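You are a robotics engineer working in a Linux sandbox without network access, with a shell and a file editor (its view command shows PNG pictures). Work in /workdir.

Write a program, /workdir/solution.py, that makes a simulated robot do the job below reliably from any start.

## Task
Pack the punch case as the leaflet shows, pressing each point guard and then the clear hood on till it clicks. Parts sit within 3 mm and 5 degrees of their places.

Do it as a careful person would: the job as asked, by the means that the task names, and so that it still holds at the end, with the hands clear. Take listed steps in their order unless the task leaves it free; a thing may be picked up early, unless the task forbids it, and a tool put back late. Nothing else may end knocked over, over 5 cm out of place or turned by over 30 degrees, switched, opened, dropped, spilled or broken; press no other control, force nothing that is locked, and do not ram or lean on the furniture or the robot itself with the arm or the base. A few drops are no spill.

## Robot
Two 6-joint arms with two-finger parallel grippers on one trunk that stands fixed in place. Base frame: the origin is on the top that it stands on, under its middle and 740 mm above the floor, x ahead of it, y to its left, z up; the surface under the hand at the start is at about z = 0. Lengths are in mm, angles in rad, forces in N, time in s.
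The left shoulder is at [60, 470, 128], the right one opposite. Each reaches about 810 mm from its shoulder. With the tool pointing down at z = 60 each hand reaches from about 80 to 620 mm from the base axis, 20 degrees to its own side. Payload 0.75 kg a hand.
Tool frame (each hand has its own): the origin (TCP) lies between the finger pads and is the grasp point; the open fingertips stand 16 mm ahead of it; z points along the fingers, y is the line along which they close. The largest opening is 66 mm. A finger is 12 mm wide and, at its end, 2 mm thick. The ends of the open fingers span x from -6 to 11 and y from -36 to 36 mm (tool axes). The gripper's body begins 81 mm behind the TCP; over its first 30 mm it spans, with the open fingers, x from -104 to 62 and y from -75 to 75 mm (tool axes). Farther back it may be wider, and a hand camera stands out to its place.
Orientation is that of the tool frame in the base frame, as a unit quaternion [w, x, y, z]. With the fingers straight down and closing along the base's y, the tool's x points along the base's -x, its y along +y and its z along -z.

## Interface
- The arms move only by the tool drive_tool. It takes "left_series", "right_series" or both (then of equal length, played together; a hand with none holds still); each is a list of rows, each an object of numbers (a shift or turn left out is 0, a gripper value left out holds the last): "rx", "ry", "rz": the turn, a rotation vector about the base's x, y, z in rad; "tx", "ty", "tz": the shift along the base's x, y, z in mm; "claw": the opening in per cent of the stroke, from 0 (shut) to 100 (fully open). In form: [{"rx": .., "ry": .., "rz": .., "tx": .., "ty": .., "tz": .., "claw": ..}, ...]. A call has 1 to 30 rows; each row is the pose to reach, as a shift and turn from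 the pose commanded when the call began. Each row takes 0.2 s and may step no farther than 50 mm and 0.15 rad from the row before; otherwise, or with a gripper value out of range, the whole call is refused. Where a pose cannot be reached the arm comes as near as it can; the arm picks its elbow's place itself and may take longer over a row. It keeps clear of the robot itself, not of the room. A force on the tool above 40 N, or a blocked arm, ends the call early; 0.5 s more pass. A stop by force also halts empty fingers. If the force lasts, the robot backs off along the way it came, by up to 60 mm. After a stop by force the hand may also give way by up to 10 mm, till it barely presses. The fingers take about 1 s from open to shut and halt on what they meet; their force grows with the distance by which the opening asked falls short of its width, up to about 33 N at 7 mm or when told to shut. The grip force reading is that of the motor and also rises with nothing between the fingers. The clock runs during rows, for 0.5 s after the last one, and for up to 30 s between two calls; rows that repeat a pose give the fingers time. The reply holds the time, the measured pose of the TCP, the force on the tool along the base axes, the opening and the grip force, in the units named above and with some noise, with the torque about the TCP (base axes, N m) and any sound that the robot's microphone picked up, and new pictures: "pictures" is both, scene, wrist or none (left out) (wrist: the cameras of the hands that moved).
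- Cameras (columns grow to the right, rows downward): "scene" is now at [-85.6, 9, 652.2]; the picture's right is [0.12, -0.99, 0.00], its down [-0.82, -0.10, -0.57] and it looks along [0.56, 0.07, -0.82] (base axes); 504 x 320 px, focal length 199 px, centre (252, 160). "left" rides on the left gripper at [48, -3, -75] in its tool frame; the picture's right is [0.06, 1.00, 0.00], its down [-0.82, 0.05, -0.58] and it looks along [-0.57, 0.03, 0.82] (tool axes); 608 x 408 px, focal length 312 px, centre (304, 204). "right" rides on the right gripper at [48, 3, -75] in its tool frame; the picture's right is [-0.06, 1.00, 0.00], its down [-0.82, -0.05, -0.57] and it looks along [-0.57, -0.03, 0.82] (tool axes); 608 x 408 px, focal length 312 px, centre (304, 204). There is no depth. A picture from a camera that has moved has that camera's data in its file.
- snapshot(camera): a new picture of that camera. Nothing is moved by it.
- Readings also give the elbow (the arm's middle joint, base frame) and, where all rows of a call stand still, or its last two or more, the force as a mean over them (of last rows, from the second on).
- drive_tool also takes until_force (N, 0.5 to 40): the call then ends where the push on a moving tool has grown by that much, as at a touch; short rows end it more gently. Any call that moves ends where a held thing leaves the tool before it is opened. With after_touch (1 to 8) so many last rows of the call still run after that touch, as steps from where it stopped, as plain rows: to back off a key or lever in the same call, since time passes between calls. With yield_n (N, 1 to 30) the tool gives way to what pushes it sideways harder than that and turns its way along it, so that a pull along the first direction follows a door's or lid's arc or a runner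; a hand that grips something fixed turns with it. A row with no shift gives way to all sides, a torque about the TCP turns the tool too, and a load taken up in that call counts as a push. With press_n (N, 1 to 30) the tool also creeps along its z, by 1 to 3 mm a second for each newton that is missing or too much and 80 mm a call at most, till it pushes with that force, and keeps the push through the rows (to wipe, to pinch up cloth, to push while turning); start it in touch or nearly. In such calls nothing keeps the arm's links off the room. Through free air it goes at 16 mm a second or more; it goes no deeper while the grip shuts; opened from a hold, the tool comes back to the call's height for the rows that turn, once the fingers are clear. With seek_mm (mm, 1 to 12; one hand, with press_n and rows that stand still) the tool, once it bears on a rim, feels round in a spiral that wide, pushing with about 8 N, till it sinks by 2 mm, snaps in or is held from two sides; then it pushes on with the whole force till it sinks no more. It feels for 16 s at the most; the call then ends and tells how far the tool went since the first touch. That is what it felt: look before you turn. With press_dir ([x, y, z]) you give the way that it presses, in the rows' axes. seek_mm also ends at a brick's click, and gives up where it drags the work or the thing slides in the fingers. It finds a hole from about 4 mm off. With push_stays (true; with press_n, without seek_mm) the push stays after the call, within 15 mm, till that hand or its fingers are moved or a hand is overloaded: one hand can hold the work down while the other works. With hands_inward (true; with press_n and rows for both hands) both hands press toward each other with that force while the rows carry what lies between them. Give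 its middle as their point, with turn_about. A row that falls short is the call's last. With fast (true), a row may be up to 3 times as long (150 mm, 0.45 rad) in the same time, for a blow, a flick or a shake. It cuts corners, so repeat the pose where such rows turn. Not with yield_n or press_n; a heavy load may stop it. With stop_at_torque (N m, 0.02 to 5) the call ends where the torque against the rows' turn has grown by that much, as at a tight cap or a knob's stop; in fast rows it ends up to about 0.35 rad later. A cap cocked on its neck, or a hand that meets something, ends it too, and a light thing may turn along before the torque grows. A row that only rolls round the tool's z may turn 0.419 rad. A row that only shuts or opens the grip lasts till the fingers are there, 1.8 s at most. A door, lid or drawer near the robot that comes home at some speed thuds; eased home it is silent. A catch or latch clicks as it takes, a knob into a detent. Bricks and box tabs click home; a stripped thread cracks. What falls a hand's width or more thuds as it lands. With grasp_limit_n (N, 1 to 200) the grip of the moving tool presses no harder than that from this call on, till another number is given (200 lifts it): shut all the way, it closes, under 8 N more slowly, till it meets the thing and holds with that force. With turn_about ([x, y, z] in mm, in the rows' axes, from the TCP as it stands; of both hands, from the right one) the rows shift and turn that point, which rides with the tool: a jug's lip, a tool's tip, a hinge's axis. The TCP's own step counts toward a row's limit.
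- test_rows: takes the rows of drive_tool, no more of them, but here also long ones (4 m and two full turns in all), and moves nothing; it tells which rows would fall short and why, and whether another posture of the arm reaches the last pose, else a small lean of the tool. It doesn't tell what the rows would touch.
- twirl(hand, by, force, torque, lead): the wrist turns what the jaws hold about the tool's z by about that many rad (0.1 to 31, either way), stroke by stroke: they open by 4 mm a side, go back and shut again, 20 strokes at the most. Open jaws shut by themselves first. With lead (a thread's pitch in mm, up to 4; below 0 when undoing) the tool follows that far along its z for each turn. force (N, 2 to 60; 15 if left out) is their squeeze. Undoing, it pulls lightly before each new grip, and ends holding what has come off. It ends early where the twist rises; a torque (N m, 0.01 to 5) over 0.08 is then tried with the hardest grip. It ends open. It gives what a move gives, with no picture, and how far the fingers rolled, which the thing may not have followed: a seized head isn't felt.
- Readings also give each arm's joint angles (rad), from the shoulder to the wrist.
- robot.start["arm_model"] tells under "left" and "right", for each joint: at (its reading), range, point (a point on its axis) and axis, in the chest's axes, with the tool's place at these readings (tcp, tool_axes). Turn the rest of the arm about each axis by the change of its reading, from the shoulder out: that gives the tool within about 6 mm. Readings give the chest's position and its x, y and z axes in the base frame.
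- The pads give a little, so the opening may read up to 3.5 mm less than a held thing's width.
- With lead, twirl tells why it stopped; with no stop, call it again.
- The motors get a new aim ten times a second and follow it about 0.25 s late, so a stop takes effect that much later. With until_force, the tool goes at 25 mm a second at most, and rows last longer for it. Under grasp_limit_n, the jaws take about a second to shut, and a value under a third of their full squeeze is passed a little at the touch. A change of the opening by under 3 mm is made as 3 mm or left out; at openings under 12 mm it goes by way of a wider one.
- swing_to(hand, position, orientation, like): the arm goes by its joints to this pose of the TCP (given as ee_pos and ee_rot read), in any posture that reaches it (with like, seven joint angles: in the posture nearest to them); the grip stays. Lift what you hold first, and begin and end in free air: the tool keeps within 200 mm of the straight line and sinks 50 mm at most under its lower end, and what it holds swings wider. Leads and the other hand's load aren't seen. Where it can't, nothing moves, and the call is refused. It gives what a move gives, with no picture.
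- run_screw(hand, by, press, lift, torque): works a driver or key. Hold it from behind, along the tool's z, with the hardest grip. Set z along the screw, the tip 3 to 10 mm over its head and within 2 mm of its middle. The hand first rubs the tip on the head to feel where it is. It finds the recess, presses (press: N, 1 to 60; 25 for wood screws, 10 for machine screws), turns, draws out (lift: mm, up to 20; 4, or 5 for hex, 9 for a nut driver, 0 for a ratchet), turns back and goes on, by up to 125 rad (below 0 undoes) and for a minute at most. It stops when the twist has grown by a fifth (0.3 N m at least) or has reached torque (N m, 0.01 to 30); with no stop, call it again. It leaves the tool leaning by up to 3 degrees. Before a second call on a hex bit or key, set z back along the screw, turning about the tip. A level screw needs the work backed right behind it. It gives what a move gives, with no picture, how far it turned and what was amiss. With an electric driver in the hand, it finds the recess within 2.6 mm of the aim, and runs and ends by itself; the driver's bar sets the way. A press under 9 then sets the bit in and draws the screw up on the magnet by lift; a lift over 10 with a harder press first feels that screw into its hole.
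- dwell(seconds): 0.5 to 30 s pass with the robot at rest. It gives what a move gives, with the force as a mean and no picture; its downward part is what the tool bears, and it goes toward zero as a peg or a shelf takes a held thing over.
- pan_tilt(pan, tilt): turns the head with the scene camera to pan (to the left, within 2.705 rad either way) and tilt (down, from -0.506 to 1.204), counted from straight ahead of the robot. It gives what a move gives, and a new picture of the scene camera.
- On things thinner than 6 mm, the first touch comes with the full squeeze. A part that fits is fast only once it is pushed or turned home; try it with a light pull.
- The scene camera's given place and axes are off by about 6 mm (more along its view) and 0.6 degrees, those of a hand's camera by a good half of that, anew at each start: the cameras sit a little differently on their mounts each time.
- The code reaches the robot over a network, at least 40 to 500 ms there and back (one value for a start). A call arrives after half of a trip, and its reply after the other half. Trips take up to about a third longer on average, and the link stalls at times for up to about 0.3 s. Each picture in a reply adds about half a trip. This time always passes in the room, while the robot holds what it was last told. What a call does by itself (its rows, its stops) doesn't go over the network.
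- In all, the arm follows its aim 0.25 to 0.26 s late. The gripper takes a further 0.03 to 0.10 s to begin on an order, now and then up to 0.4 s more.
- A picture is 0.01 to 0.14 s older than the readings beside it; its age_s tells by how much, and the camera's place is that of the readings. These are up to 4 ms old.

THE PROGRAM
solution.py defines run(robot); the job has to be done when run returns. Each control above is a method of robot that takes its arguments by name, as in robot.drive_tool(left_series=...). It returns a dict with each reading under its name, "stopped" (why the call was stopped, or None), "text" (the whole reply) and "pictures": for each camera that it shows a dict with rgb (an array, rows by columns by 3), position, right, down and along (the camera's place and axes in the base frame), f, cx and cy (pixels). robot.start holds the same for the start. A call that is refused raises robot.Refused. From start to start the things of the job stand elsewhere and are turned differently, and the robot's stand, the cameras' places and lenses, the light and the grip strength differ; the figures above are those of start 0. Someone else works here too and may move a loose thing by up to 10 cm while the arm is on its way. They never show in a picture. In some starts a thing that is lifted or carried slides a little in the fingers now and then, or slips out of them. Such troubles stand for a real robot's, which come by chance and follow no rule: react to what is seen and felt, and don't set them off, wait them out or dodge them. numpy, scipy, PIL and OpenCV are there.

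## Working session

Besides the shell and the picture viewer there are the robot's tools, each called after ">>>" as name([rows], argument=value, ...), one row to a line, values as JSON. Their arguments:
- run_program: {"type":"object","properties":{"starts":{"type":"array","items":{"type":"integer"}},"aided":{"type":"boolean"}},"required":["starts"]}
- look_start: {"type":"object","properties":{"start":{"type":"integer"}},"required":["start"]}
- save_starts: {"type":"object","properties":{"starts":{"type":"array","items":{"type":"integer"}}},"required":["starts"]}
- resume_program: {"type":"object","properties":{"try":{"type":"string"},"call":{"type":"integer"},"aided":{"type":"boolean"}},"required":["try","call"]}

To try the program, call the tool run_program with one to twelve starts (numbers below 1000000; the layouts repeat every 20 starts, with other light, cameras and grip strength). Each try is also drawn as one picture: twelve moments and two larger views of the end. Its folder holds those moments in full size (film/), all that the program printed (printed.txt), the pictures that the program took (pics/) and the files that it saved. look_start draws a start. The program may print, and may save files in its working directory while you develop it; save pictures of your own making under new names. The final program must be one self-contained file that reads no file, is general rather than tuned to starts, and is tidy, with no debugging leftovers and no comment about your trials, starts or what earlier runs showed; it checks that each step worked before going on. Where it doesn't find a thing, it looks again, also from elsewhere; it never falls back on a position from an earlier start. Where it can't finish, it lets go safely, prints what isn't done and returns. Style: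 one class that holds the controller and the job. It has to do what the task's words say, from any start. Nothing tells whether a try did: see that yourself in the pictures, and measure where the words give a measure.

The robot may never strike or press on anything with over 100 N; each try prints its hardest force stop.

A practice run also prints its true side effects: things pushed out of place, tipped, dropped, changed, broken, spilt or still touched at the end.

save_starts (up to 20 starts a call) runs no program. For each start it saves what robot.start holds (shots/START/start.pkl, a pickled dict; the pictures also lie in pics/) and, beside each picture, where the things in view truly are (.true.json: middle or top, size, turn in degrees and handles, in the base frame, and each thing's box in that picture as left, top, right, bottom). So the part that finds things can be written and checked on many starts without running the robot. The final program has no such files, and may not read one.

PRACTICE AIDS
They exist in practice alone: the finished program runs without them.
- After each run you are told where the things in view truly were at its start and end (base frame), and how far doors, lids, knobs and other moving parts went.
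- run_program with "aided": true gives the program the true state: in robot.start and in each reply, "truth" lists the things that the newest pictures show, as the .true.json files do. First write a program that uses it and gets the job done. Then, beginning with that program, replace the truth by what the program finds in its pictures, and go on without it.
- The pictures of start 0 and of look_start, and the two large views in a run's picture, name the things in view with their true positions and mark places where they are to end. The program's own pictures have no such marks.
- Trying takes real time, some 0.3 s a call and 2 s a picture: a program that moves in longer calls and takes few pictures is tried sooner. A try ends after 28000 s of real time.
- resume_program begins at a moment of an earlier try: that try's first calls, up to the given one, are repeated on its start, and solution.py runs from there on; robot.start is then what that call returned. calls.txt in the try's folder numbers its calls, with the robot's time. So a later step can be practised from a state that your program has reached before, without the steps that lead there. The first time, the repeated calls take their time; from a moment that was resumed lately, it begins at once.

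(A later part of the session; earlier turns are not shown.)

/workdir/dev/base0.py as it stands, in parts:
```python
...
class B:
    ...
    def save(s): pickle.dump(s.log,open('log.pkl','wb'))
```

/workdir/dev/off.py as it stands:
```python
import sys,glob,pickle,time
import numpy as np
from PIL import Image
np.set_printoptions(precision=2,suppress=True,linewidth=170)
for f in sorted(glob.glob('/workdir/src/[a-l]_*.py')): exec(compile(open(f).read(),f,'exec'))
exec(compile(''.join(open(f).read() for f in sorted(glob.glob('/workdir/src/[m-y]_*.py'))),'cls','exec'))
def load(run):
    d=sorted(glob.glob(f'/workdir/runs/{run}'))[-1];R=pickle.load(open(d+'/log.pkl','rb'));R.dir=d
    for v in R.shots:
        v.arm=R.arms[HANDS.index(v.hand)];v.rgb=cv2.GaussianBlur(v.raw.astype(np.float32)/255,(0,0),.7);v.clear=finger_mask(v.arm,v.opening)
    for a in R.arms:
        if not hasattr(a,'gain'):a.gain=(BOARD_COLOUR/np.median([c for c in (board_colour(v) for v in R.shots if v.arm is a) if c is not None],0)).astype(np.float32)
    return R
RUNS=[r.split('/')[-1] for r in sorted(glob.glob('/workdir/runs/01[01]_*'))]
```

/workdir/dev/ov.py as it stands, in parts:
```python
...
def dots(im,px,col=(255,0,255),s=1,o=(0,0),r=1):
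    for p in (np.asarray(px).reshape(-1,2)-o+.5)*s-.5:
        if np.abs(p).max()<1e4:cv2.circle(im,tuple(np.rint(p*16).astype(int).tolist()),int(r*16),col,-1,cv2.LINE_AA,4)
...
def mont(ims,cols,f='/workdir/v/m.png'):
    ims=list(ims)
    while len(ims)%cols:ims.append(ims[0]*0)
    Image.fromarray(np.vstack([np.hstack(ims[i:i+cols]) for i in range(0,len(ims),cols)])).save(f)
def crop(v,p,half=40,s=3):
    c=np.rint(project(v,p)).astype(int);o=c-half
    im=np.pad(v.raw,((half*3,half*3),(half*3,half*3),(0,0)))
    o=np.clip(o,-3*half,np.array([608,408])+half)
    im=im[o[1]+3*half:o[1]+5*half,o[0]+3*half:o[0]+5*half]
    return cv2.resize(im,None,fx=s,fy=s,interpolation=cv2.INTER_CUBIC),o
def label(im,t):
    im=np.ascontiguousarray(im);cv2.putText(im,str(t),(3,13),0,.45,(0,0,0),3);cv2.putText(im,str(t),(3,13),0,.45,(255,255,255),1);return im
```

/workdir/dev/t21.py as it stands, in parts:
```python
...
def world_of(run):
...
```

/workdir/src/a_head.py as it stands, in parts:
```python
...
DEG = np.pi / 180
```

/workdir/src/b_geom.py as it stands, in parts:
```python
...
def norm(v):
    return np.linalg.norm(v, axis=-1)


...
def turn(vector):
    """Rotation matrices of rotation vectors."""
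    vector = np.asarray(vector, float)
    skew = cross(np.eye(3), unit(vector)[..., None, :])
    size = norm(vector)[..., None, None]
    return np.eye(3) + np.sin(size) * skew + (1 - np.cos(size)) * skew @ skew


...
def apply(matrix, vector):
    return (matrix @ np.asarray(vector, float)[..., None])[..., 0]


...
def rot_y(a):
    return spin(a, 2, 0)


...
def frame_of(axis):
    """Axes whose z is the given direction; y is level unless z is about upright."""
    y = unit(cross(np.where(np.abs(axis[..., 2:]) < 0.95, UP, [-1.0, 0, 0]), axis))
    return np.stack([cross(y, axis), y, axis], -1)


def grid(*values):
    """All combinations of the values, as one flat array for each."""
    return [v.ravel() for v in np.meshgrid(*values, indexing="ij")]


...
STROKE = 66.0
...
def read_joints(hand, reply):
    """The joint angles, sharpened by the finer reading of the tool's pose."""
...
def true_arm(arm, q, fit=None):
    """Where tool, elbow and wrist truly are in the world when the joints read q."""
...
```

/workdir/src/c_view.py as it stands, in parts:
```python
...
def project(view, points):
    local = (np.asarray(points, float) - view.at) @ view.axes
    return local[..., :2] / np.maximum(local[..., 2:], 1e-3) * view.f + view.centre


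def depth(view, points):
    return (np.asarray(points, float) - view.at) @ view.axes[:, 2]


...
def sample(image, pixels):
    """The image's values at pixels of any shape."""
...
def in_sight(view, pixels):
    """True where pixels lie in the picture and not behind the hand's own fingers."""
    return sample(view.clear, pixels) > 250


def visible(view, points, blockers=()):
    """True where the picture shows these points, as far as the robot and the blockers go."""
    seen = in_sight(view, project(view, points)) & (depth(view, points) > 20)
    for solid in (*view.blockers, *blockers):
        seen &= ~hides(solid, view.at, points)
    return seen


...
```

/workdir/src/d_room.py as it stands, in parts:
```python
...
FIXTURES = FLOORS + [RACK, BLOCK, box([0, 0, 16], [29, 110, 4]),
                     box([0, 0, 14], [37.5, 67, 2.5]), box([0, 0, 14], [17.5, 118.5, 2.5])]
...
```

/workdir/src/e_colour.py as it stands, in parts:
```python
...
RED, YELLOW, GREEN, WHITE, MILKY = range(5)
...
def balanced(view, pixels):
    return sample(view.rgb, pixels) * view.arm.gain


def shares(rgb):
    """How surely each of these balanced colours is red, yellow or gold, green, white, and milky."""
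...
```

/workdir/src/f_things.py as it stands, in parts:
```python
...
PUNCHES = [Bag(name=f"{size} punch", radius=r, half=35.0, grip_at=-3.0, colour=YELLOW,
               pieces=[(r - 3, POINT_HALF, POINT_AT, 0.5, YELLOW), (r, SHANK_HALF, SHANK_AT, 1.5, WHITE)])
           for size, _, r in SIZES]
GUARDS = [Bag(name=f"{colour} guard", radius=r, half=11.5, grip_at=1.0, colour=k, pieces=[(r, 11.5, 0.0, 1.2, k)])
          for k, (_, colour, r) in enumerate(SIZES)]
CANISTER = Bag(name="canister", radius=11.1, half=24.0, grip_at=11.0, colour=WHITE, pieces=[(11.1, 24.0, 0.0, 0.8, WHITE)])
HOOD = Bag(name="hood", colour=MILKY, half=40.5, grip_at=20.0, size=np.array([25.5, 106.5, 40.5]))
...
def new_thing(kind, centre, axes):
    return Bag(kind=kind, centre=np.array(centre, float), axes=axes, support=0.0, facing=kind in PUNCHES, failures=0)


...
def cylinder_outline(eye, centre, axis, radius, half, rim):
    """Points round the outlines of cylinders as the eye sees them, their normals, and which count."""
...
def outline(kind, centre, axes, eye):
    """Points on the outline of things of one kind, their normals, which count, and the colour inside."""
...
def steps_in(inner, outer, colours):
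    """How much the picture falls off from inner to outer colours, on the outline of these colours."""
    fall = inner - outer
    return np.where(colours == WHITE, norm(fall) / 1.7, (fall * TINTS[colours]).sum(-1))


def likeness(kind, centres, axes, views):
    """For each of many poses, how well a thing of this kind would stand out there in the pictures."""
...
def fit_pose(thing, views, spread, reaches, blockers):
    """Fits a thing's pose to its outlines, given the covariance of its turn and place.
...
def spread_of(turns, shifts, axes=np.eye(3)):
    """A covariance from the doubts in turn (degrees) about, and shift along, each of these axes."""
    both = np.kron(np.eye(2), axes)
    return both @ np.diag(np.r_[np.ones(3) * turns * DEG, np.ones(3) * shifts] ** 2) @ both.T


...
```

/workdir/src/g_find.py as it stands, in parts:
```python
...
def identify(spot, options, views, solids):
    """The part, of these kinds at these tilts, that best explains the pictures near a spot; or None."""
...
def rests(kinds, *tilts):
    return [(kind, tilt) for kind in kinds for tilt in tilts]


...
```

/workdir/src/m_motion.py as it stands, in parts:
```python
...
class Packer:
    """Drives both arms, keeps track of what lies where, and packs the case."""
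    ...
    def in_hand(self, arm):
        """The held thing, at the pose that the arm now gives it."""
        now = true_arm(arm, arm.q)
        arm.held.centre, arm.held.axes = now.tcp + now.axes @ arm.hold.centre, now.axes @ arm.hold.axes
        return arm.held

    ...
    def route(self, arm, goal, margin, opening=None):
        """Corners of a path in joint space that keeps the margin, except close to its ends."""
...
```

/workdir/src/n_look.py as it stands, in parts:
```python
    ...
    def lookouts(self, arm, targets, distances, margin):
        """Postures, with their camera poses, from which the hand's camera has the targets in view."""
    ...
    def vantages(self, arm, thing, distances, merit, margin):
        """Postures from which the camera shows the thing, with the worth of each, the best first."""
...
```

>>> run_program(starts=[1,9,11,15,0])

```text
start 1: the program ran to its end; ended at 461 s after 130 calls; force stops 1, the hardest at 40 N; side effects: case punch3 is still touched; picture: runs/014_start1/film.png
truly, at the start (base frame, mm): small order punch middle [164.0, 167.0, 48.0], turned -90.0 degrees; small order punch middle [216.0, 215.0, 48.0], turned -90.0 degrees; medium order punch middle [164.0, 263.0, 48.0], turned -90.0 degrees; medium order punch middle [216.0, 167.0, 48.0], turned -90.0 degrees; large order punch middle [338.0, 183.0, 47.0], turned -39.0 degrees; large order punch middle [231.0, 292.0, 47.0], turned -93.0 degrees; silica gel canister middle [335.0, -147.0, 36.0], turned -65.0 degrees; red point guard middle [129.0, 138.0, 19.0], turned 15.0 degrees; red point guard middle [93.0, -342.0, 7.0], turned -101.0 degrees; yellow point guard middle [99.0, -210.0, 20.0], turned 152.0 degrees;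 yellow point guard middle [217.0, -164.0, 20.0], turned 17.0 degrees; green point guard middle [249.0, -272.0, 24.0], turned 18.0 degrees; green point guard middle [286.0, -125.0, 24.0], turned 107.0 degrees; clear case hood middle [295.0, 10.0, 53.0], turned -90.0 degrees; punch case leaflet middle [468.0, -7.0, 133.0], turned -90.0 degrees; case foot middle [190.0, 10.0, 27.0], turned -90.0 degrees
truly, at the end (base frame, mm): small order punch middle [190.0, 68.0, 55.0], turned -80.0 degrees; small order punch middle [190.0, 97.0, 55.0], turned -103.0 degrees; medium order punch middle [188.0, 13.0, 62.0], turned -102.0 degrees; medium order punch middle [190.0, 39.0, 55.0], turned -101.0 degrees; large order punch middle [338.0, 183.0, 47.0], turned -39.0 degrees; silica gel canister middle [335.0, -147.0, 36.0], turned -65.0 degrees; red point guard middle [129.0, 137.0, 19.0], turned -76.0 degrees; red point guard middle [93.0, -342.0, 7.0], turned -101.0 degrees; yellow point guard middle [98.0, -212.0, 20.0], turned -123.0 degrees; yellow point guard middle [217.0, -166.0, 20.0], turned -73.0 degrees; green point guard middle [249.0, -272.0, 24.0], turned 18.0 degrees; green point guard middle [286.0, -125.0, 24.0], turned 107.0 degrees; clear case hood middle [295.0, 10.0, 53.0], turned -90.0 degrees; case foot middle [190.0, 10.0, 27.0], turned -90.0 degrees; punch case board middle [210.0, 10.0, 11.0], turned -90.0 degrees; punch case leaflet middle [468.0, -7.0, 133.0], turned -90.0 degrees
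227, in settle
    self.follow(arm, np.linspace(arm.q, goal, count + 1)[1:])
    ~~~~~~~~~~~^^^^^^^^^^^^^^^^^^^^^^^^^^^^^^^^^^^^^^^^^^^^^^
  File "solution.py", line 1183, in follow
    raise Stuck(self.reply["stopped"])
<run_path>.Stuck: stopped in row 17 (left hand): the force on the tool passed its limit at 40 N (the readings are from after the stop); the commanded pose is now the measured one

start 9: the program ran to its end; ended at 892 s after 254 calls; force stops 0; side effects: case guard1 is still touched; picture: runs/014_start9/film.png
truly, at the start (base frame, mm): small order punch middle [164.0, 167.0, 48.0], turned -90.0 degrees; small order punch middle [216.0, 215.0, 48.0], turned -90.0 degrees; medium order punch middle [164.0, 263.0, 48.0], turned -90.0 degrees; medium order punch middle [216.0, 167.0, 48.0], turned -90.0 degrees; large order punch middle [164.0, 215.0, 48.0], turned -90.0 degrees; large order punch middle [223.0, 292.0, 47.0], turned 135.0 degrees; silica gel canister middle [192.0, -202.0, 36.0], turned -122.0 degrees; red point guard middle [108.0, -155.0, 19.0], turned 75.0 degrees; red point guard middle [84.0, 38.0, 19.0], turned 85.0 degrees; yellow point guard middle [136.0, -19.0, 20.0], turned 7.0 degrees; yellow point guard middle [370.0, -125.0, 13.0], turned 23.0 degrees; green point guard middle [158.0, -148.0, 24.0], turned -15.0 degrees; green point guard middle [254.0, -125.0, 24.0], turned 70.0 degrees; clear case hood middle [279.0, 88.0, 38.0], turned -92.0 degrees; punch case leaflet middle [475.0, 10.0, 133.0], turned -90.0 degrees; case foot middle [190.0, 10.0, 27.0], turned -90.0 degrees
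truly, at the end (base frame, mm): small order punch middle [190.0, 97.0, 55.0], turned -80.0 degrees; small order punch middle [190.0, 68.0, 55.0], turned -80.0 degrees; medium order punch middle [190.0, 10.0, 55.0], turned -100.0 degrees; medium order punch middle [190.0, 39.0, 55.0], turned 20.0 degrees; large order punch middle [190.0, -48.0, 55.0], turned -100.0 degrees; large order punch middle [190.0, -19.0, 55.0], turned 112.0 degrees; silica gel canister middle [192.0, -202.0, 36.0], turned -122.0 degrees; red point guard middle [190.0, 97.0, 84.0], turned -69.0 degrees; red point guard middle [84.0, 38.0, 19.0], turned 85.0 degrees; yellow point guard middle [136.0, -19.0, 20.0], turned 7.0 degrees; yellow point guard middle [370.0, -125.0, 13.0], turned 23.0 degrees; green point guard middle [158.0, -148.0, 24.0], turned -15.0 degrees; green point guard middle [254.0, -125.0, 24.0], turned 70.0 degrees; clear case hood middle [279.0, 88.0, 38.0], turned -92.0 degrees; case foot middle [190.0, 10.0, 27.0], turned -90.0 degrees; punch case board middle [210.0, 10.0, 11.0], turned -90.0 degrees
('lower %.1f foot' % depth, t.centre - t.kind.half * t.axes[:, 2], 'tilt %.1f' % tilt(t.axes), 'F', s.reply[arm.hand + '_ft_force'])
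  File "solution.py", line 1248, in in_hand
    arm.held.centre, arm.held.axes = now.tcp + now.axes @ arm.hold.centre, now.axes @ arm.hold.axes
    ^^^^^^^^^^^^^^^
AttributeError: 'NoneType' object has no attribute 'centre' and no __dict__ for setting new attributes

start 11: the program ran to its end; ended at 717 s after 229 calls; force stops 0; side effects: none; picture: runs/014_start11/film.png
truly, at the start (base frame, mm): small order punch middle [264.0, 167.0, 48.0], turned -90.0 degrees; small order punch middle [316.0, 215.0, 48.0], turned -90.0 degrees; medium order punch middle [264.0, 263.0, 48.0], turned -90.0 degrees; medium order punch middle [316.0, 167.0, 48.0], turned -90.0 degrees; large order punch middle [439.0, 178.0, 47.0], turned -80.0 degrees; large order punch middle [267.0, 351.0, 10.0], turned -180.0 degrees; silica gel canister middle [424.0, -129.0, 36.0], turned -143.0 degrees; red point guard middle [207.0, 77.0, 19.0], turned 168.0 degrees; red point guard middle [157.0, -267.0, 7.0], turned -148.0 degrees; yellow point guard middle [235.0, -41.0, 20.0], turned 161.0 degrees; yellow point guard middle [400.0, -19.0, 20.0], turned -139.0 degrees; green point guard middle [456.0, -282.0, 10.0], turned -113.0 degrees; green point guard middle [306.0, -200.0, 24.0], turned -178.0 degrees; clear case hood middle [377.0, 117.0, 38.0], turned -91.0 degrees; case foot middle [290.0, 10.0, 27.0], turned -90.0 degrees; punch case board middle [310.0, 10.0, 11.0], turned -90.0 degrees
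truly, at the end (base frame, mm): small order punch middle [290.0, 69.0, 55.0], turned -120.0 degrees; small order punch middle [290.0, 97.0, 55.0], turned -135.0 degrees; medium order punch middle [290.0, 10.0, 55.0], turned -110.0 degrees; medium order punch middle [290.0, 39.0, 55.0], turned 17.0 degrees; large order punch middle [290.0, -19.0, 55.0], turned 27.0 degrees; large order punch middle [267.0, 351.0, 10.0], turned -180.0 degrees; silica gel canister middle [424.0, -129.0, 36.0], turned -143.0 degrees; red point guard middle [206.0, 77.0, 19.0], turned 159.0 degrees; red point guard middle [157.0, -267.0, 7.0], turned -148.0 degrees; yellow point guard middle [234.0, -40.0, 20.0], turned 138.0 degrees; yellow point guard middle [398.0, -19.0, 20.0], turned -159.0 degrees; green point guard middle [306.0, -200.0, 24.0], turned -178.0 degrees; clear case hood middle [377.0, 117.0, 38.0], turned -91.0 degrees; case foot middle [290.0, 10.0, 27.0], turned -90.0 degrees; punch case board middle [310.0, 10.0, 11.0], turned -90.0 degrees; punch case leaflet middle [575.0, 10.0, 133.0], turned -90.0 degrees
~~~~~~^^^
  File "solution.py", line 1755, in fill
    part = self.next_part(slot.kind)
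  File "solution.py", line 1728, in next_part
    self.inspect(part)
    ~~~~~~~~~~~~^^^^^^
  File "solution.py", line 1817, in f
    r = base(s, *a, **k)
  File "solution.py", line 1487, in inspect
    raise Lost(f"the {part.kind.name} is not where it was")
<run_path>.Lost: the large punch is not where it was

start 15: the program ran to its end; ended at 860 s after 259 calls; force stops 0; side effects: case guard2 is still touched; picture: runs/014_start15/film.png
truly, at the start (base frame, mm): small order punch middle [314.0, 167.0, 48.0], turned -90.0 degrees; small order punch middle [366.0, 215.0, 48.0], turned -90.0 degrees; medium order punch middle [314.0, 263.0, 48.0], turned -90.0 degrees; medium order punch middle [366.0, 167.0, 48.0], turned -90.0 degrees; large order punch middle [314.0, 215.0, 48.0], turned -90.0 degrees; large order punch middle [402.0, 250.0, 47.0], turned 21.0 degrees; silica gel canister middle [501.0, -199.0, 24.0], turned -68.0 degrees; red point guard middle [289.0, 72.0, 19.0], turned 115.0 degrees; red point guard middle [233.0, -276.0, 19.0], turned 107.0 degrees; yellow point guard middle [266.0, 34.0, 20.0], turned 132.0 degrees; yellow point guard middle [461.0, -208.0, 20.0], turned 134.0 degrees; green point guard middle [406.0, -321.0, 12.0], turned 147.0 degrees; green point guard middle [391.0, -172.0, 24.0], turned -172.0 degrees; clear case hood middle [462.0, -49.0, 38.0], turned 80.0 degrees; case foot middle [340.0, 10.0, 27.0], turned -90.0 degrees; punch case board middle [360.0, 10.0, 11.0], turned -90.0 degrees
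truly, at the end (base frame, mm): small order punch middle [341.0, 68.0, 55.0], turned -70.0 degrees; small order punch middle [340.0, 97.0, 55.0], turned -49.0 degrees; medium order punch middle [340.0, 10.0, 55.0], turned -118.0 degrees; medium order punch middle [341.0, 38.0, 55.0], turned -104.0 degrees; large order punch middle [341.0, -49.0, 55.0], turned -82.0 degrees; large order punch middle [341.0, -20.0, 55.0], turned -16.0 degrees; silica gel canister middle [501.0, -199.0, 24.0], turned -68.0 degrees; red point guard middle [289.0, 73.0, 19.0], turned 98.0 degrees; red point guard middle [340.0, 97.0, 84.0], turned -110.0 degrees; yellow point guard middle [264.0, 35.0, 20.0], turned 147.0 degrees; yellow point guard middle [461.0, -206.0, 20.0], turned 100.0 degrees; green point guard middle [406.0, -321.0, 12.0], turned 147.0 degrees; green point guard middle [391.0, -172.0, 24.0], turned -172.0 degrees; clear case hood middle [462.0, -49.0, 38.0], turned 80.0 degrees; case foot middle [340.0, 10.0, 27.0], turned -90.0 degrees; punch case board middle [360.0, 10.0, 11.0], turned -90.0 degrees
('lower %.1f foot' % depth, t.centre - t.kind.half * t.axes[:, 2], 'tilt %.1f' % tilt(t.axes), 'F', s.reply[arm.hand + '_ft_force'])
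  File "solution.py", line 1248, in in_hand
    arm.held.centre, arm.held.axes = now.tcp + now.axes @ arm.hold.centre, now.axes @ arm.hold.axes
    ^^^^^^^^^^^^^^^
AttributeError: 'NoneType' object has no attribute 'centre' and no __dict__ for setting new attributes

start 0: the program ran to its end; ended at 247 s after 54 calls; force stops 0; side effects: none; picture: runs/014_start0/film.png
truly, at the start (base frame, mm): small order punch middle [264.0, 167.0, 48.0], turned -90.0 degrees; small order punch middle [316.0, 215.0, 48.0], turned -90.0 degrees; medium order punch middle [264.0, 263.0, 48.0], turned -90.0 degrees; medium order punch middle [316.0, 167.0, 48.0], turned -90.0 degrees; large order punch middle [407.0, 166.0, 47.0], turned 115.0 degrees; large order punch middle [393.0, 242.0, 47.0], turned -75.0 degrees; silica gel canister middle [463.0, -103.0, 20.0], turned -157.0 degrees; red point guard middle [154.0, -38.0, 7.0], turned 150.0 degrees; yellow point guard middle [162.0, -142.0, 8.0], turned -9.0 degrees; yellow point guard middle [398.0, -166.0, 20.0], turned -96.0 degrees; green point guard middle [324.0, -263.0, 24.0], turned -16.0 degrees; green point guard middle [328.0, -179.0, 24.0], turned 23.0 degrees; clear case hood middle [395.0, 10.0, 53.0], turned -90.0 degrees; case foot middle [290.0, 10.0, 27.0], turned -90.0 degrees; punch case board middle [310.0, 10.0, 11.0], turned -90.0 degrees; punch case leaflet middle [575.0, 10.0, 133.0], turned -90.0 degrees
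truly, at the end (base frame, mm): small order punch middle [264.0, 167.0, 48.0], turned -90.0 degrees; small order punch middle [285.0, 120.0, 40.0], turned -121.0 degrees; medium order punch middle [264.0, 263.0, 48.0], turned -90.0 degrees; medium order punch middle [316.0, 167.0, 48.0], turned -90.0 degrees; large order punch middle [407.0, 166.0, 47.0], turned 115.0 degrees; large order punch middle [393.0, 242.0, 47.0], turned -75.0 degrees; silica gel canister middle [463.0, -103.0, 20.0], turned -157.0 degrees; red point guard middle [154.0, -38.0, 7.0], turned 150.0 degrees; yellow point guard middle [162.0, -142.0, 8.0], turned -9.0 degrees; yellow point guard middle [396.0, -166.0, 20.0], turned -152.0 degrees; green point guard middle [324.0, -263.0, 24.0], turned -16.0 degrees; green point guard middle [328.0, -179.0, 24.0], turned 23.0 degrees; clear case hood middle [395.0, 10.0, 53.0], turned -90.0 degrees; case foot middle [290.0, 10.0, 27.0], turned -90.0 degrees; punch case board middle [310.0, 10.0, 11.0], turned -90.0 degrees; punch case leaflet middle [575.0, 10.0, 133.0], turned -90.0 degrees
 call last):
  File "solution.py", line 1811, in run
    try: experiment(p)
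         ~~~~~~~~~~^^^
  File "solution.py", line 1866, in experiment
    p.fill(k)
    ~~~~~~^^^
  File "solution.py", line 1768, in fill
    thing = self.check(index)
  File "solution.py", line 1747, in check
    raise Lost(f"the {slot.kind.name} is not in its place")
<run_path>.Lost: the small punch is not in its place
```

```bash
cd /workdir; cat > tr.sh <<'E'
#!/bin/bash
# tr.sh RUN FROM TO : trace lines between two call numbers, squeezed
awk -v a=$2 -v b=$3 '$1 ~ /^[0-9]+$/ && $1>=a && $1<=b' /workdir/runs/$1/trace.txt | grep -v -E "${4:- view }" | sed -e 's/  */ /g; s/\[ /[/g; s/ \]/]/g' | cut -c1-170
E
chmod +x tr.sh; echo S0; ./tr.sh 014_start0 33 60 | grep -v stock; echo S1; ./tr.sh 014_start1 118 131; echo S9;  ./tr.sh 014_start9 236 260
```

```text
S0
34 settle 0.24 [-0.34 -0.1 -0.14]
36 settle 1.04 [0.64 0.17 -0.73]
37 grip 0 -> 12.6 33.2
38 grip 0 -> 12.6 33.1
39 hold n1 | kept d [0.16 0.13 0.11] turn [0.01 0.14 0.] sup 0.62/26 | slid d [-8.45 0.28 -7.67] turn [-0.51 -25.3 -0.] sup 0.71/17
44 hold n2 | kept d [-0.13 -0.14 0.15] turn [-0.1 0.14 -0.05] sup 0.28/34 | slid d [1.19 0.23 -2.39] turn [-0.05 -14.12 0.11] sup 0.23/38
45 settle 0.97 [-0.1 0.33 -0.48]
46 lower 11.5 foot [0.69 88.7 37.1] tilt 1.3 F [0.9, -0.7, 0.7]
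47 tip [-7. 102.72 51.93] [1.1, 2.3, 2.3] lag [3. 1. -6. 5. -10. -0.]
48 tip [-6.78 103.32 49.21] [-2.0, 5.9, 3.9] lag [4. 8. -5. 5. -15. -2.]
48 sunk [0.35 4.51 3.55] tilt 0.8 [-2.0, 5.9, 3.9]
50 grip 25.0 -> 24.7 0.1
52 IN 0 False [0.24 -0.18 -0.] tilt 0.1 sup 0.15/30
53 IN 0 False [0.41 -0.22 -0.01] tilt 0.1 sup 0.12/57
54 IN 0 False [0.32 -0.34 -0.01] tilt 0.3 sup 0.11/87
54 Traceback (most recent call last):
54 real 142 cpu 31
S1
118 hold n1 | kept d [-0.04 0.08 0.01] turn [-0.06 0.12 -0.] sup 0.38/27 | slid d [-2.32 -0. 3.75] turn [0.03 -18. -0.18] sup 0.52/11
126 settle 3.40 [-0.51 0.56 -4.08]
127 lower 15.0 foot [0.74 -1.05 48.81] tilt 1.6 F [-6.0, 21.2, 18.0]
128 lower -9.0 foot [0.76 -1.14 48.86] tilt 1.7 F [6.7, -23.2, 15.9]
129 hold n1 | kept d [-0.14 -0.01 -0.05] turn [-0.01 0.38 0.] sup 0.03/10 | slid d [-9.36 -0.01 -4.84] turn [0.05 -11.21 -0.1] sup 0.69/9
130 STOPPED stopped in row 17 (left hand): the force on the tool passed its limit at 40 N (the readings are from after the stop); the commanded pose is now the measured o
130 Traceback (most recent call last):
130 real 268 cpu 46
S9
237 settle 0.71 [0.24 -0.06 -0.16]
238 lower 11.2 foot [-0.94 85.94 82.4] tilt 1.0 F [0.7, 3.0, 0.9]
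239 tip [-0. 87.87 85.81] [-2.6, -5.6, -2.9] lag [0. -2. -1. -1. 3. -0.]
240 tip [0.08 87.85 83.6] [1.5, 4.0, 0.5] lag [0. -1. 3. 5. -3. -7.]
241 tip [-0.13 88.27 81.46] [-2.8, -6.3, -3.1] lag [0. -1. 4. 3. -4. -1.]
242 tip [-0.18 88.77 79.72] [-2.0, -3.0, -0.6] lag [1. 1. 3. -4. -1. 1.]
243 tip [-0.27 89.36 79.87] [-3.5, -7.0, -0.1] lag [0. 3. 4. -6. -2. 3.]
243 sunk [-0.06 1.38 1.84] tilt 0.5 [-3.5, -7.0, -0.1]
245 grip 25.0 -> 24.7 0.1
247 IN 6 True [0.31 -0.17 1.85] tilt 0.0 sup 0.81/32
249 IN 6 True [0.15 -0.13 1.9] tilt 0.0 sup 0.88/64
253 settle 0.71 [0.57 -0.04 0.53]
254 Traceback (most recent call last):
254 real 458 cpu 62
```

```bash
cd /workdir/dev; cat > t24.py <<'E'
from ov import *
K={k.name:k for k in PUNCHES+GUARDS+[CANISTER,HOOD]}
def show(v,kind,c,a,half=60,s=2,t=''):
    im,o=crop(v,c,half,s); im=np.ascontiguousarray(im)
    P,N,C,col=outline(kind,c,a,v.at); vis=visible(v,P)
    dots(im,project(v,P[C&vis]),(255,0,255),s,o); dots(im,project(v,P[C&~vis]),(0,255,255),s,o)
    return label(im,t)
if __name__=='__main__':
  ims=[]
  for a in sys.argv[1:]:
    run,sel=a.split(':'); R=load(run); M=[m for m in R.marks if m[0]=='hold']
    for i in eval('['+sel+']'):
        _,ks,name,c,ax=M[i]
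        for k in ks: ims.append(show(R.shots[k],K[name],c,ax,t=(run[9:],i,R.shots[k].n)))
  mont(ims,5)
E
python3 t24.py 014_start0:0,1 014_start1:-3,-2,-1 014_start9:-2,-1 014_start15:-2,-1; ../tr.sh 014_start1 108 118 xxx
```

```text
108 settle 0.77 [-0.11 0.04 2.3]
111 settle 0.66 [-0.26 -0.46 0.04]
112 grip 0 -> 15.8 33.0
113 grip 0 -> 15.8 33.2
114 view 38 left True (30, 30) off 0.01 deg [0.04 -0.02 0.02]
114 hold n1 | kept d [0.04 -0.02 0.01] turn [0.02 0.17 0.] sup 0.22/18 | slid d [6.97 -0.05 5.9] turn [0.59 -2.04 0.] sup 0.35/27
118 view 39 left True (94, 119) off 0.01 deg [-0. 0.15 0.02]
118 hold n1 | kept d [-0.04 0.08 0.01] turn [-0.06 0.12 -0.] sup 0.38/27 | slid d [-2.32 -0. 3.75] turn [0.03 -18. -0.18] sup 0.52/11
```

View /workdir/v/m.png

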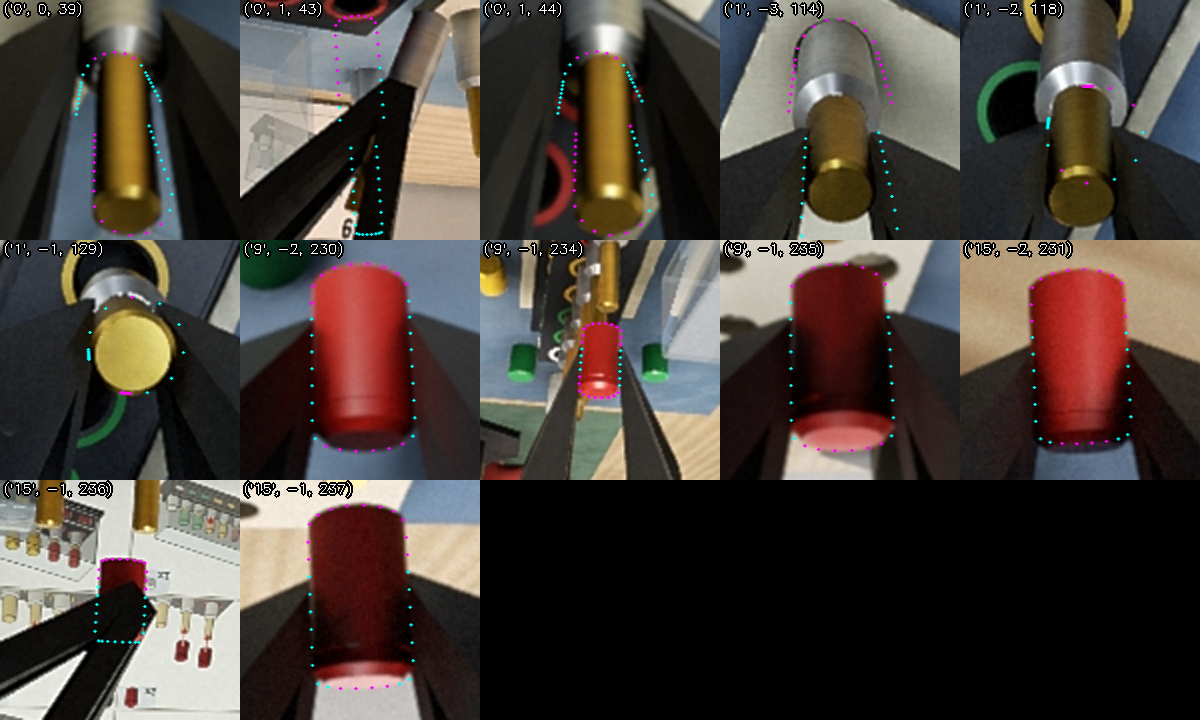

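```bash
cd /workdir/dev; ../tr.sh 014_start1 98 108 | grep -E 'MOVE|insp|settle'; cat > t25.py <<'E'
from t24 import *
R=load('014_start1'); M=[m for m in R.marks if m[0]=='hold']; ims=[]
for k in (35,36,37,38,39,40):
    v=R.shots[k]; ims.append(label(cv2.resize(v.raw,None,fx=.66,fy=.66,interpolation=cv2.INTER_AREA),(k,v.n,v.hand)))
mont(ims,3)
E
python3 t25.py
```

```text
106 inspected medium punch [-25.88 253.07 46.78] [-0. 0. 1.] 0.78
106 MOVE medium punch left w30 lean 0 wd 17 direct
108 settle 0.77 [-0.11 0.04 2.3]
```

View /workdir/v/m.png

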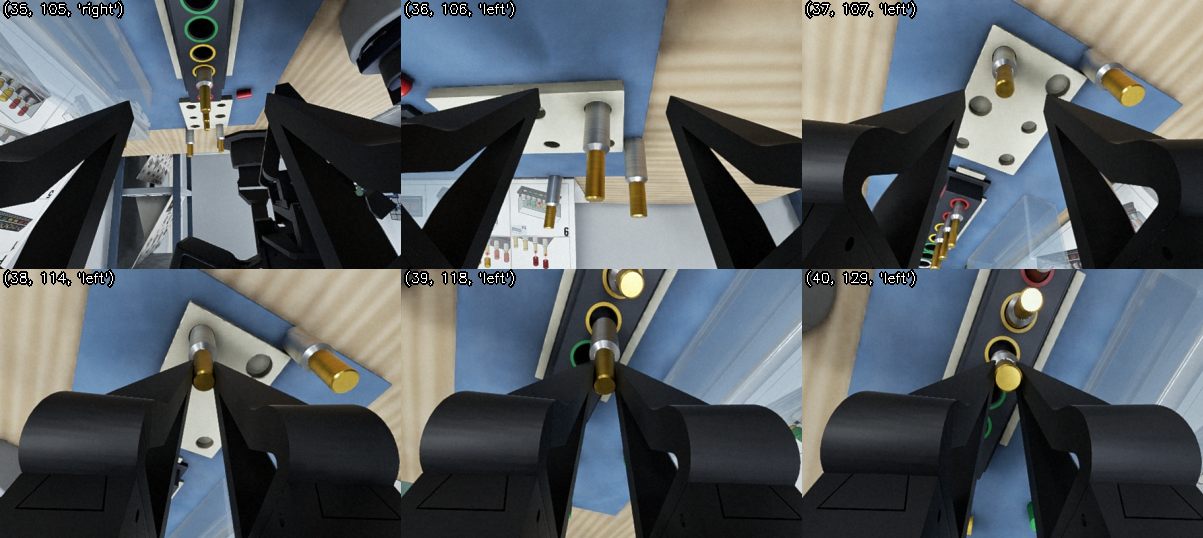

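```bash
cd /workdir/dev; cat > t26.py <<'E'
from t24 import *
R=load('014_start1')
print([(n,R.log[n][2]['left_opening']) for n in range(112,131)])
arm=R.arms[0]; kind=PUNCHES[1]; ims=[]
for k in (38,39,40):
    v=R.shots[k]; v.clear=arm.lens.clear; now=true_arm(arm,v.q)
    c0=now.tcp+now.axes@[4,0,4]; a0=now.axes@rot_y(np.pi); pivot=now.tcp+now.axes@[4,0,8]
    dx,dz,sw=grid(np.arange(-10,10.1,1.5),np.arange(-12,30.1,1.5),np.arange(-40,41,4)*DEG)
    S=turn(sw[:,None]*now.axes[:,1]); C=pivot+apply(S,c0-pivot+np.c_[dx,0*dx,dz]@now.axes.T)
    t=time.time(); sc=likeness(kind,C,S@a0,[v]); o=np.argsort(-sc)[:4]; print(k,'%.1fs'%(time.time()-t),[(dx[i],dz[i],round(sw[i]/DEG),round(sc[i],2)) for i in o])
    th=new_thing(kind,C[o[0]],S[o[0]]@a0); fit_pose(th,[v],spread_of([1.5,6,1.5],[3,.7,3],now.axes),(2.5,1.5,1),[])
    print((th.centre-now.tcp)@now.axes,th.axes[:,2]@now.axes,th.support)
    ims.append(show(v,kind,th.centre,th.axes,70,3))
mont(ims,3)
E
python3 t26.py | sed 's/np.float64//g'
```

```text
[(112, 15.8), (113, 15.8), (114, 9.9), (115, 9.9), (116, 9.9), (117, 9.9), (118, 9.9), (119, 9.9), (120, 10.1), (121, 10.0), (122, 10.0), (123, 10.0), (124, 10.0), (125, 10.0), (126, 10.0), (127, 10.0), (128, 10.0), (129, 10.0), (130, 10.1)]
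38 0.2s [((-2.5), (28.5), -32, (0.42)), ((-2.5), (27.0), -32, (0.42)), ((-2.5), (30.0), -32, (0.42)), ((-2.5), (25.5), -32, (0.42))]
[-10.51   0.55  28.16] [ 0.54  0.02 -0.84] 0.4866315086940038
39 0.1s [((-4.0), (30.0), -36, (0.43)), ((-4.0), (28.5), -36, (0.43)), ((-4.0), (27.0), -36, (0.42)), ((-2.5), (-12.0), -32, (0.41))]
[-13.53   0.28  27.72] [ 0.58  0.03 -0.82] 0.47045836836999616
40 0.2s [((-1.0), (27.0), -32, (0.75)), ((-1.0), (24.0), -32, (0.75)), ((0.5), (13.5), -24, (0.75)), ((0.5), (24.0), -24, (0.75))]
[-9.65  0.66 25.54] [ 0.56  0.01 -0.83] 0.5490542650535349
```

```bash
cd /workdir/dev; cat > t27.py <<'E'
from t24 import *
def cover(kind, centres, axes, views):
    """How much of each pose's first piece would be filled with its colour, in mm^2 of the pictures."""
    radius, half, at, rim, colour = kind.pieces[0]; total = 0.0
    for view in views:
        middles = centres + at * axes[..., 2]
        middle = project(view, middles)[:, None]
        spokes = project(view, cylinder_outline(view.at, middles, axes[..., 2], radius, half, rim)[0]) - middle
        spokes = np.take_along_axis(spokes, np.arctan2(spokes[..., 1], spokes[..., 0]).argsort(1)[..., None], 1)
        between = np.roll(spokes, 1, 1) - np.roll(spokes, -1, 1)
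        areas = (between[..., 0] * spokes[..., 1] - between[..., 1] * spokes[..., 0]) / 4
        rgb = view.rgb * view.arm.gain
        r,g,b=np.moveaxis(rgb,-1,0)
        vote = np.float32(2 * shares(rgb * np.clip(0.3 / (rgb.max(-1, keepdims=True) + 0.01), 1, 2.5))[..., colour] - 1) * np.clip(rgb.max(-1) / 0.3, 0.2, 1) * (view.clear > 250)
        votes = np.mean([sample(np.float32(vote), middle + np.sqrt(share) * spokes) for share in (0.125, 0.375, 0.625, 0.875)], 0)
        total = total + (votes * areas).sum(1) * (depth(view, centres.mean(0)) / view.f) ** 2
    return total / (4 * radius * half)
def edges(kind, centres, axes, views):
    total=0
    for view in views:
        points, normals, counts, colours = outline(kind, centres, axes, view.at)
        width = max(1.6, 1.5 * depth(view, np.mean(centres, 0)) / view.f)
        pixels = [project(view, points + way * width * normals) for way in (-1, 1)]
        inner, outer = (balanced(view, some) for some in pixels)
        score = np.clip(steps_in(inner, outer, colours) / np.where(colours < WHITE, 0.22, 0.1), -1, 1)
        score *= np.where(colours == kind.colour, shares(inner)[..., kind.colour], 0.4)
        total = total + (score * (counts & in_sight(view, pixels[0]) & in_sight(view, pixels[1]))).sum(-1)
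    return total/32
def events(run):
    R=load(run)
    for m in R.marks:
        if m[0]=='hold':
            V=[R.shots[k] for k in m[1]]; own=min(V,key=lambda v:norm(v.at-m[3])); own.clear=own.arm.lens.clear
            own.arm=Bag(**{**vars(own.arm),'fit':own.fit}); yield V,own,K[m[2]],m[3],m[4],true_arm(own.arm,own.q)
if __name__=='__main__':
 for run in sys.argv[1:]:
  for V,own,kind,c0,a0,now in events(run):
    if run=='014_start1' and own.n>113 or run=='014_start0': c0=now.tcp+now.axes@[4,0,4]; a0=now.axes@rot_y(np.pi)
    pivot=now.tcp+now.axes@[4,0,8]
    dx,dz,sw=grid(np.arange(-10,10.1,2),np.arange(-10,26.1,2),np.arange(-40,41,5)*DEG)
    S=turn(sw[:,None]*now.axes[:,1]); C=pivot+apply(S,c0-pivot+np.c_[dx,0*dx,dz]@now.axes.T); z=(np.abs(dx)+np.abs(dz)+np.abs(sw)).argmin()
    e,c=edges(kind,C,S@a0,V),cover(kind,C,S@a0,V)
    print(run[9:],own.n,kind.name[:8],len(V),*['| %3d %3d %3d %.2f (%.2f)'%(dx[i],dz[i],round(sw[i]/DEG),s[i],s[z]) for s in (e,c,e+c) for i in [s.argmax()]])
E
python3 t27.py 014_start0 014_start1 014_start9 | sed 's/  */ /g'
```

```text
0 39 small pu 1 | -10 6 -20 0.99 (0.61) | -2 8 0 0.75 (0.41) | -2 8 0 1.66 (1.02)
0 44 small pu 2 | -2 6 -5 1.15 (0.76) | -2 6 -5 0.71 (0.32) | -2 6 -5 1.86 (1.07)
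1 41 small pu 1 | -4 6 5 1.01 (0.94) | -2 2 0 0.81 (0.74) | -2 2 0 1.81 (1.69)
1 44 small pu 1 | -2 6 5 0.84 (0.77) | -2 2 0 0.76 (0.66) | -2 2 0 1.56 (1.44)
1 66 small pu 1 | -8 12 -25 0.80 (0.76) | -2 2 0 0.77 (0.73) | -4 6 5 1.52 (1.49)
1 70 small pu 2 | -4 8 10 0.99 (0.91) | -2 2 0 0.38 (0.32) | 0 2 5 1.27 (1.23)
1 90 medium p 1 | -4 6 5 0.99 (0.89) | -2 2 0 0.96 (0.86) | -4 6 5 1.92 (1.75)
1 94 medium p 2 | 0 2 5 1.17 (1.14) | -2 2 0 1.01 (0.93) | -2 2 0 2.12 (2.07)
1 114 medium p 1 | 2 22 -20 0.58 (0.18) | 4 24 -10 0.38 (-1.02) | 2 26 -15 0.92 (-0.85)
1 118 medium p 1 | 0 26 -10 0.63 (0.28) | 2 26 -5 0.43 (-0.89) | 2 26 -5 1.02 (-0.61)
1 129 medium p 1 | 2 16 -20 1.05 (0.29) | 2 18 -20 0.45 (-0.46) | 2 18 -20 1.50 (-0.17)
9 46 small pu 1 | -4 24 -25 0.86 (0.82) | -2 4 5 0.92 (0.90) | 0 0 0 1.72 (1.72)
9 50 small pu 2 | -4 6 5 1.11 (1.08) | -2 2 0 1.03 (1.01) | 0 0 0 2.09 (2.09)
9 71 small pu 1 | -6 26 -40 0.89 (0.65) | -2 4 5 0.79 (0.76) | -4 6 5 1.47 (1.41)
9 76 small pu 2 | -6 10 10 1.02 (0.91) | -2 2 0 0.50 (0.44) | -2 2 0 1.39 (1.34)
9 104 medium p 1 | -6 6 5 0.88 (0.76) | -4 6 10 0.97 (0.94) | -6 8 15 1.79 (1.70)
9 110 medium p 2 | -2 6 10 1.10 (1.04) | -2 2 0 0.70 (0.61) | -2 2 0 1.72 (1.65)
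9 119 medium p 2 | -2 6 10 1.11 (1.06) | -2 2 0 0.70 (0.60) | -2 4 5 1.74 (1.66)
9 144 medium p 1 | -6 6 5 0.85 (0.72) | -2 2 0 0.92 (0.83) | -2 4 10 1.71 (1.55)
9 150 medium p 2 | 0 2 0 1.15 (1.14) | -2 2 0 1.03 (0.97) | 0 2 0 2.14 (2.11)
9 174 large pu 1 | -10 6 -10 1.02 (0.98) | 0 0 0 1.13 (1.13) | -2 2 0 2.13 (2.11)
9 180 large pu 2 | -2 4 10 1.14 (1.05) | -2 2 0 0.97 (0.88) | -2 2 0 2.05 (1.93)
9 200 large pu 1 | -6 6 5 0.93 (0.89) | 0 0 5 1.24 (1.22) | -2 2 5 2.14 (2.11)
9 205 large pu 2 | -10 6 -25 1.35 (1.29) | 2 0 10 1.57 (1.55) | 0 0 5 2.87 (2.84)
9 230 red guar 1 | -6 4 30 0.91 (0.80) | 0 0 5 1.08 (1.05) | 0 0 5 1.92 (1.85)
9 235 red guar 2 | -2 0 25 1.69 (1.64) | 0 0 5 1.66 (1.66) | 0 0 5 3.33 (3.30)
```

```bash
cd /workdir/dev; grep -E 'stock large' ../runs/014_start11/trace.txt; cat > t28.py <<'E'
from t24 import *
import t21
R=load('014_start11'); v=R.shots[-1]; c=np.array([-23,341,10.]); print(v.located,v.agreement,v.at)
ims=[cv2.resize(v.raw,(537,360))]
t=identify(c+[0,20,0],rests(PUNCHES,0,90),[v],FIXTURES); print(t and (t.kind.name,t.centre,t.axes[:,2],t.support,t.sought))
for way in (-1,1):
    t=new_thing(PUNCHES[2],c,frame_of(np.array([0,way,0.]))); fit_pose(t,[v],spread_of(3,2),(3,2,1),FIXTURES); print(t.centre,t.support,t.sought)
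    ims.append(show(v,t.kind,t.centre,t.axes,90,2))
Image.fromarray(np.hstack(ims)).save('/workdir/v/m.png')
# side view search
R=load('014_start1'); p=Packer.__new__(Packer); p.random=np.random.default_rng(0); p.world=R.world; p.arms=R.arms; p.packed={}; p.loose=[]
q,_=t21.world_of('010_start1'); p.leaflet,p.hood=q.leaflet,q.hood
for a in p.arms: a.q=read_joints(a.hand,R.log[117][2]); a.opening=R.log[117][2][a.hand+'_opening']
p.arms[0].held=new_thing(PUNCHES[1],[0,0,84],np.eye(3)); th=p.in_hand(p.arms[0]); print(th.centre,p.arms[1].q)
for m in (30,20):
  o=p.vantages(p.arms[1],th,(170,260),lambda e:1+0*e[:,0],m); print(m,[(round(w,2),bool(p.route(a,q,22,STROKE))) for w,a,q in o], len(p.lookouts(p.arms[1],np.tile(th.centre,(1500,1)),(170,260),m)[0]))
E
python3 t28.py
```

```text
27 stock large punch [150. 168.  46.] [-0. -0.  1.] 0.77
27 stock large punch [-24. 402.  35.] [0. 0. 1.] 0.58
27 stock large punch [ 44. 369.  35.] [-0.  0.  1.] 0.41
27 stock large punch [-24. 341.  35.] [-0. -0.  1.] 0.45
27 stock large punch [-25. 387.  10.] [ 0. -1.  0.] 0.59
False (135, 338) [-82.72 499.83  87.  ]
('large punch', array([-21.92, 340.69,   9.84]), array([-0.01,  1.  , -0.  ]), np.float64(0.8140369725692695), 48)
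[-24.32 340.3   10.57] 0.4123181414146619 48
[-21.93 340.56   9.81] 0.8289853119473063 48
[  5.69 -15.02  98.06] [ 0.5  -0.83  2.   -0.01  1.9   0.  ]
30 [(np.float64(0.02), True), (np.float64(0.02), True), (np.float64(0.02), True), (np.float64(0.02), True)] 12
20 [(np.float64(0.05), True), (np.float64(0.02), True), (np.float64(0.02), True), (np.float64(0.02), True)] 23
```

View /workdir/v/m.png

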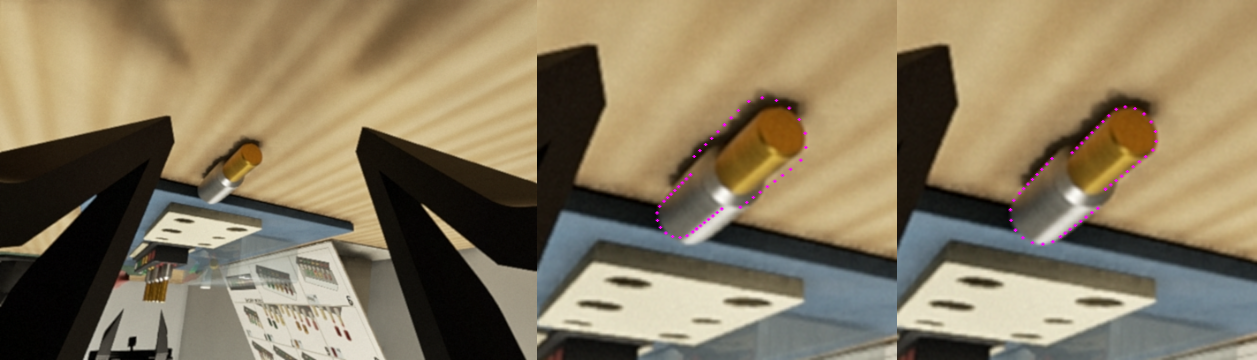

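```bash
cd /workdir/dev; cat > t29.py <<'E'
from ov import *
def uv(c):
    m=c.max(-1)+.05; return np.c_[(c[:,0]-c[:,1])/m,(c[:,1]-c[:,2])/m,m-.05]
for run in RUNS+['014_start11','014_start0','014_start15']:
    R=load(run); P=np.stack(grid(np.arange(-200,150,9.),np.r_[-420:-310:9.,380:420:9.],[0]),-1); T=[];G=[]
    for v in R.shots[:16]:
        T.append(balanced(v,project(v,P))[visible(v,P)])
        Q=np.array([[x,y,z] for x,y in((-26,157),(26,205),(-26,253),(26,157)) for z in (60,64,68,72)]); G.append(balanced(v,project(v,Q))[visible(v,Q)])
    T,G=uv(np.vstack(T)),uv(np.vstack(G)); print(run[4:],'table',np.median(T,0),'v',np.percentile(T[:,1],[10,90,98]),'gold',np.median(G,0),'v',np.percentile(G[:,1],[10,25,75]))
E
python3 t29.py | sed 's/  */ /g'
```

```text
start1 table [0.03 0.1 0.55] v [-0.04 0.14 0.31] gold [0.15 0.44 0.41] v [0.34 0.4 0.47]
start15 table [-0. 0.11 0.55] v [0.07 0.16 0.31] gold [0.16 0.47 0.45] v [0.28 0.39 0.5 ]
start9 table [-0.03 0.07 0.5 ] v [0.02 0.14 0.17] gold [0.1 0.44 0.41] v [0.04 0.34 0.49]
start0 table [-0.04 0.05 0.5 ] v [0.02 0.1 0.14] gold [0.1 0.47 0.4 ] v [0.31 0.41 0.49]
start11 table [-0. 0.13 0.56] v [0.08 0.18 0.2 ] gold [0.18 0.48 0.49] v [0.07 0.42 0.5 ]
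start13 table [-0.05 0.07 0.51] v [0.03 0.12 0.17] gold [0.1 0.45 0.43] v [0.09 0.37 0.49]
start14 table [-0.04 0.08 0.52] v [0.06 0.15 0.17] gold [0.11 0.45 0.46] v [-0.1 0.21 0.48]
start18 table [-0.05 0.07 0.51] v [0.03 0.12 0.15] gold [0.11 0.48 0.44] v [0.31 0.41 0.51]
start3 table [-0.06 0.03 0.49] v [0. 0.09 0.15] gold [0.08 0.48 0.37] v [0.39 0.44 0.5 ]
start8 table [-0.02 0.09 0.56] v [0.07 0.15 0.17] gold [0.13 0.44 0.46] v [0.12 0.33 0.48]
start11 table [-0.05 0.11 0.56] v [0.05 0.17 0.19] gold [0.17 0.47 0.45] v [0.33 0.41 0.5 ]
start0 table [-0.05 0.05 0.51] v [-0.01 0.1 0.14] gold [0.11 0.45 0.44] v [0.13 0.36 0.49]
start15 table [-0.09 0.08 0.49] v [0.05 0.15 0.27] gold [0.13 0.46 0.45] v [0.1 0.31 0.49]
```

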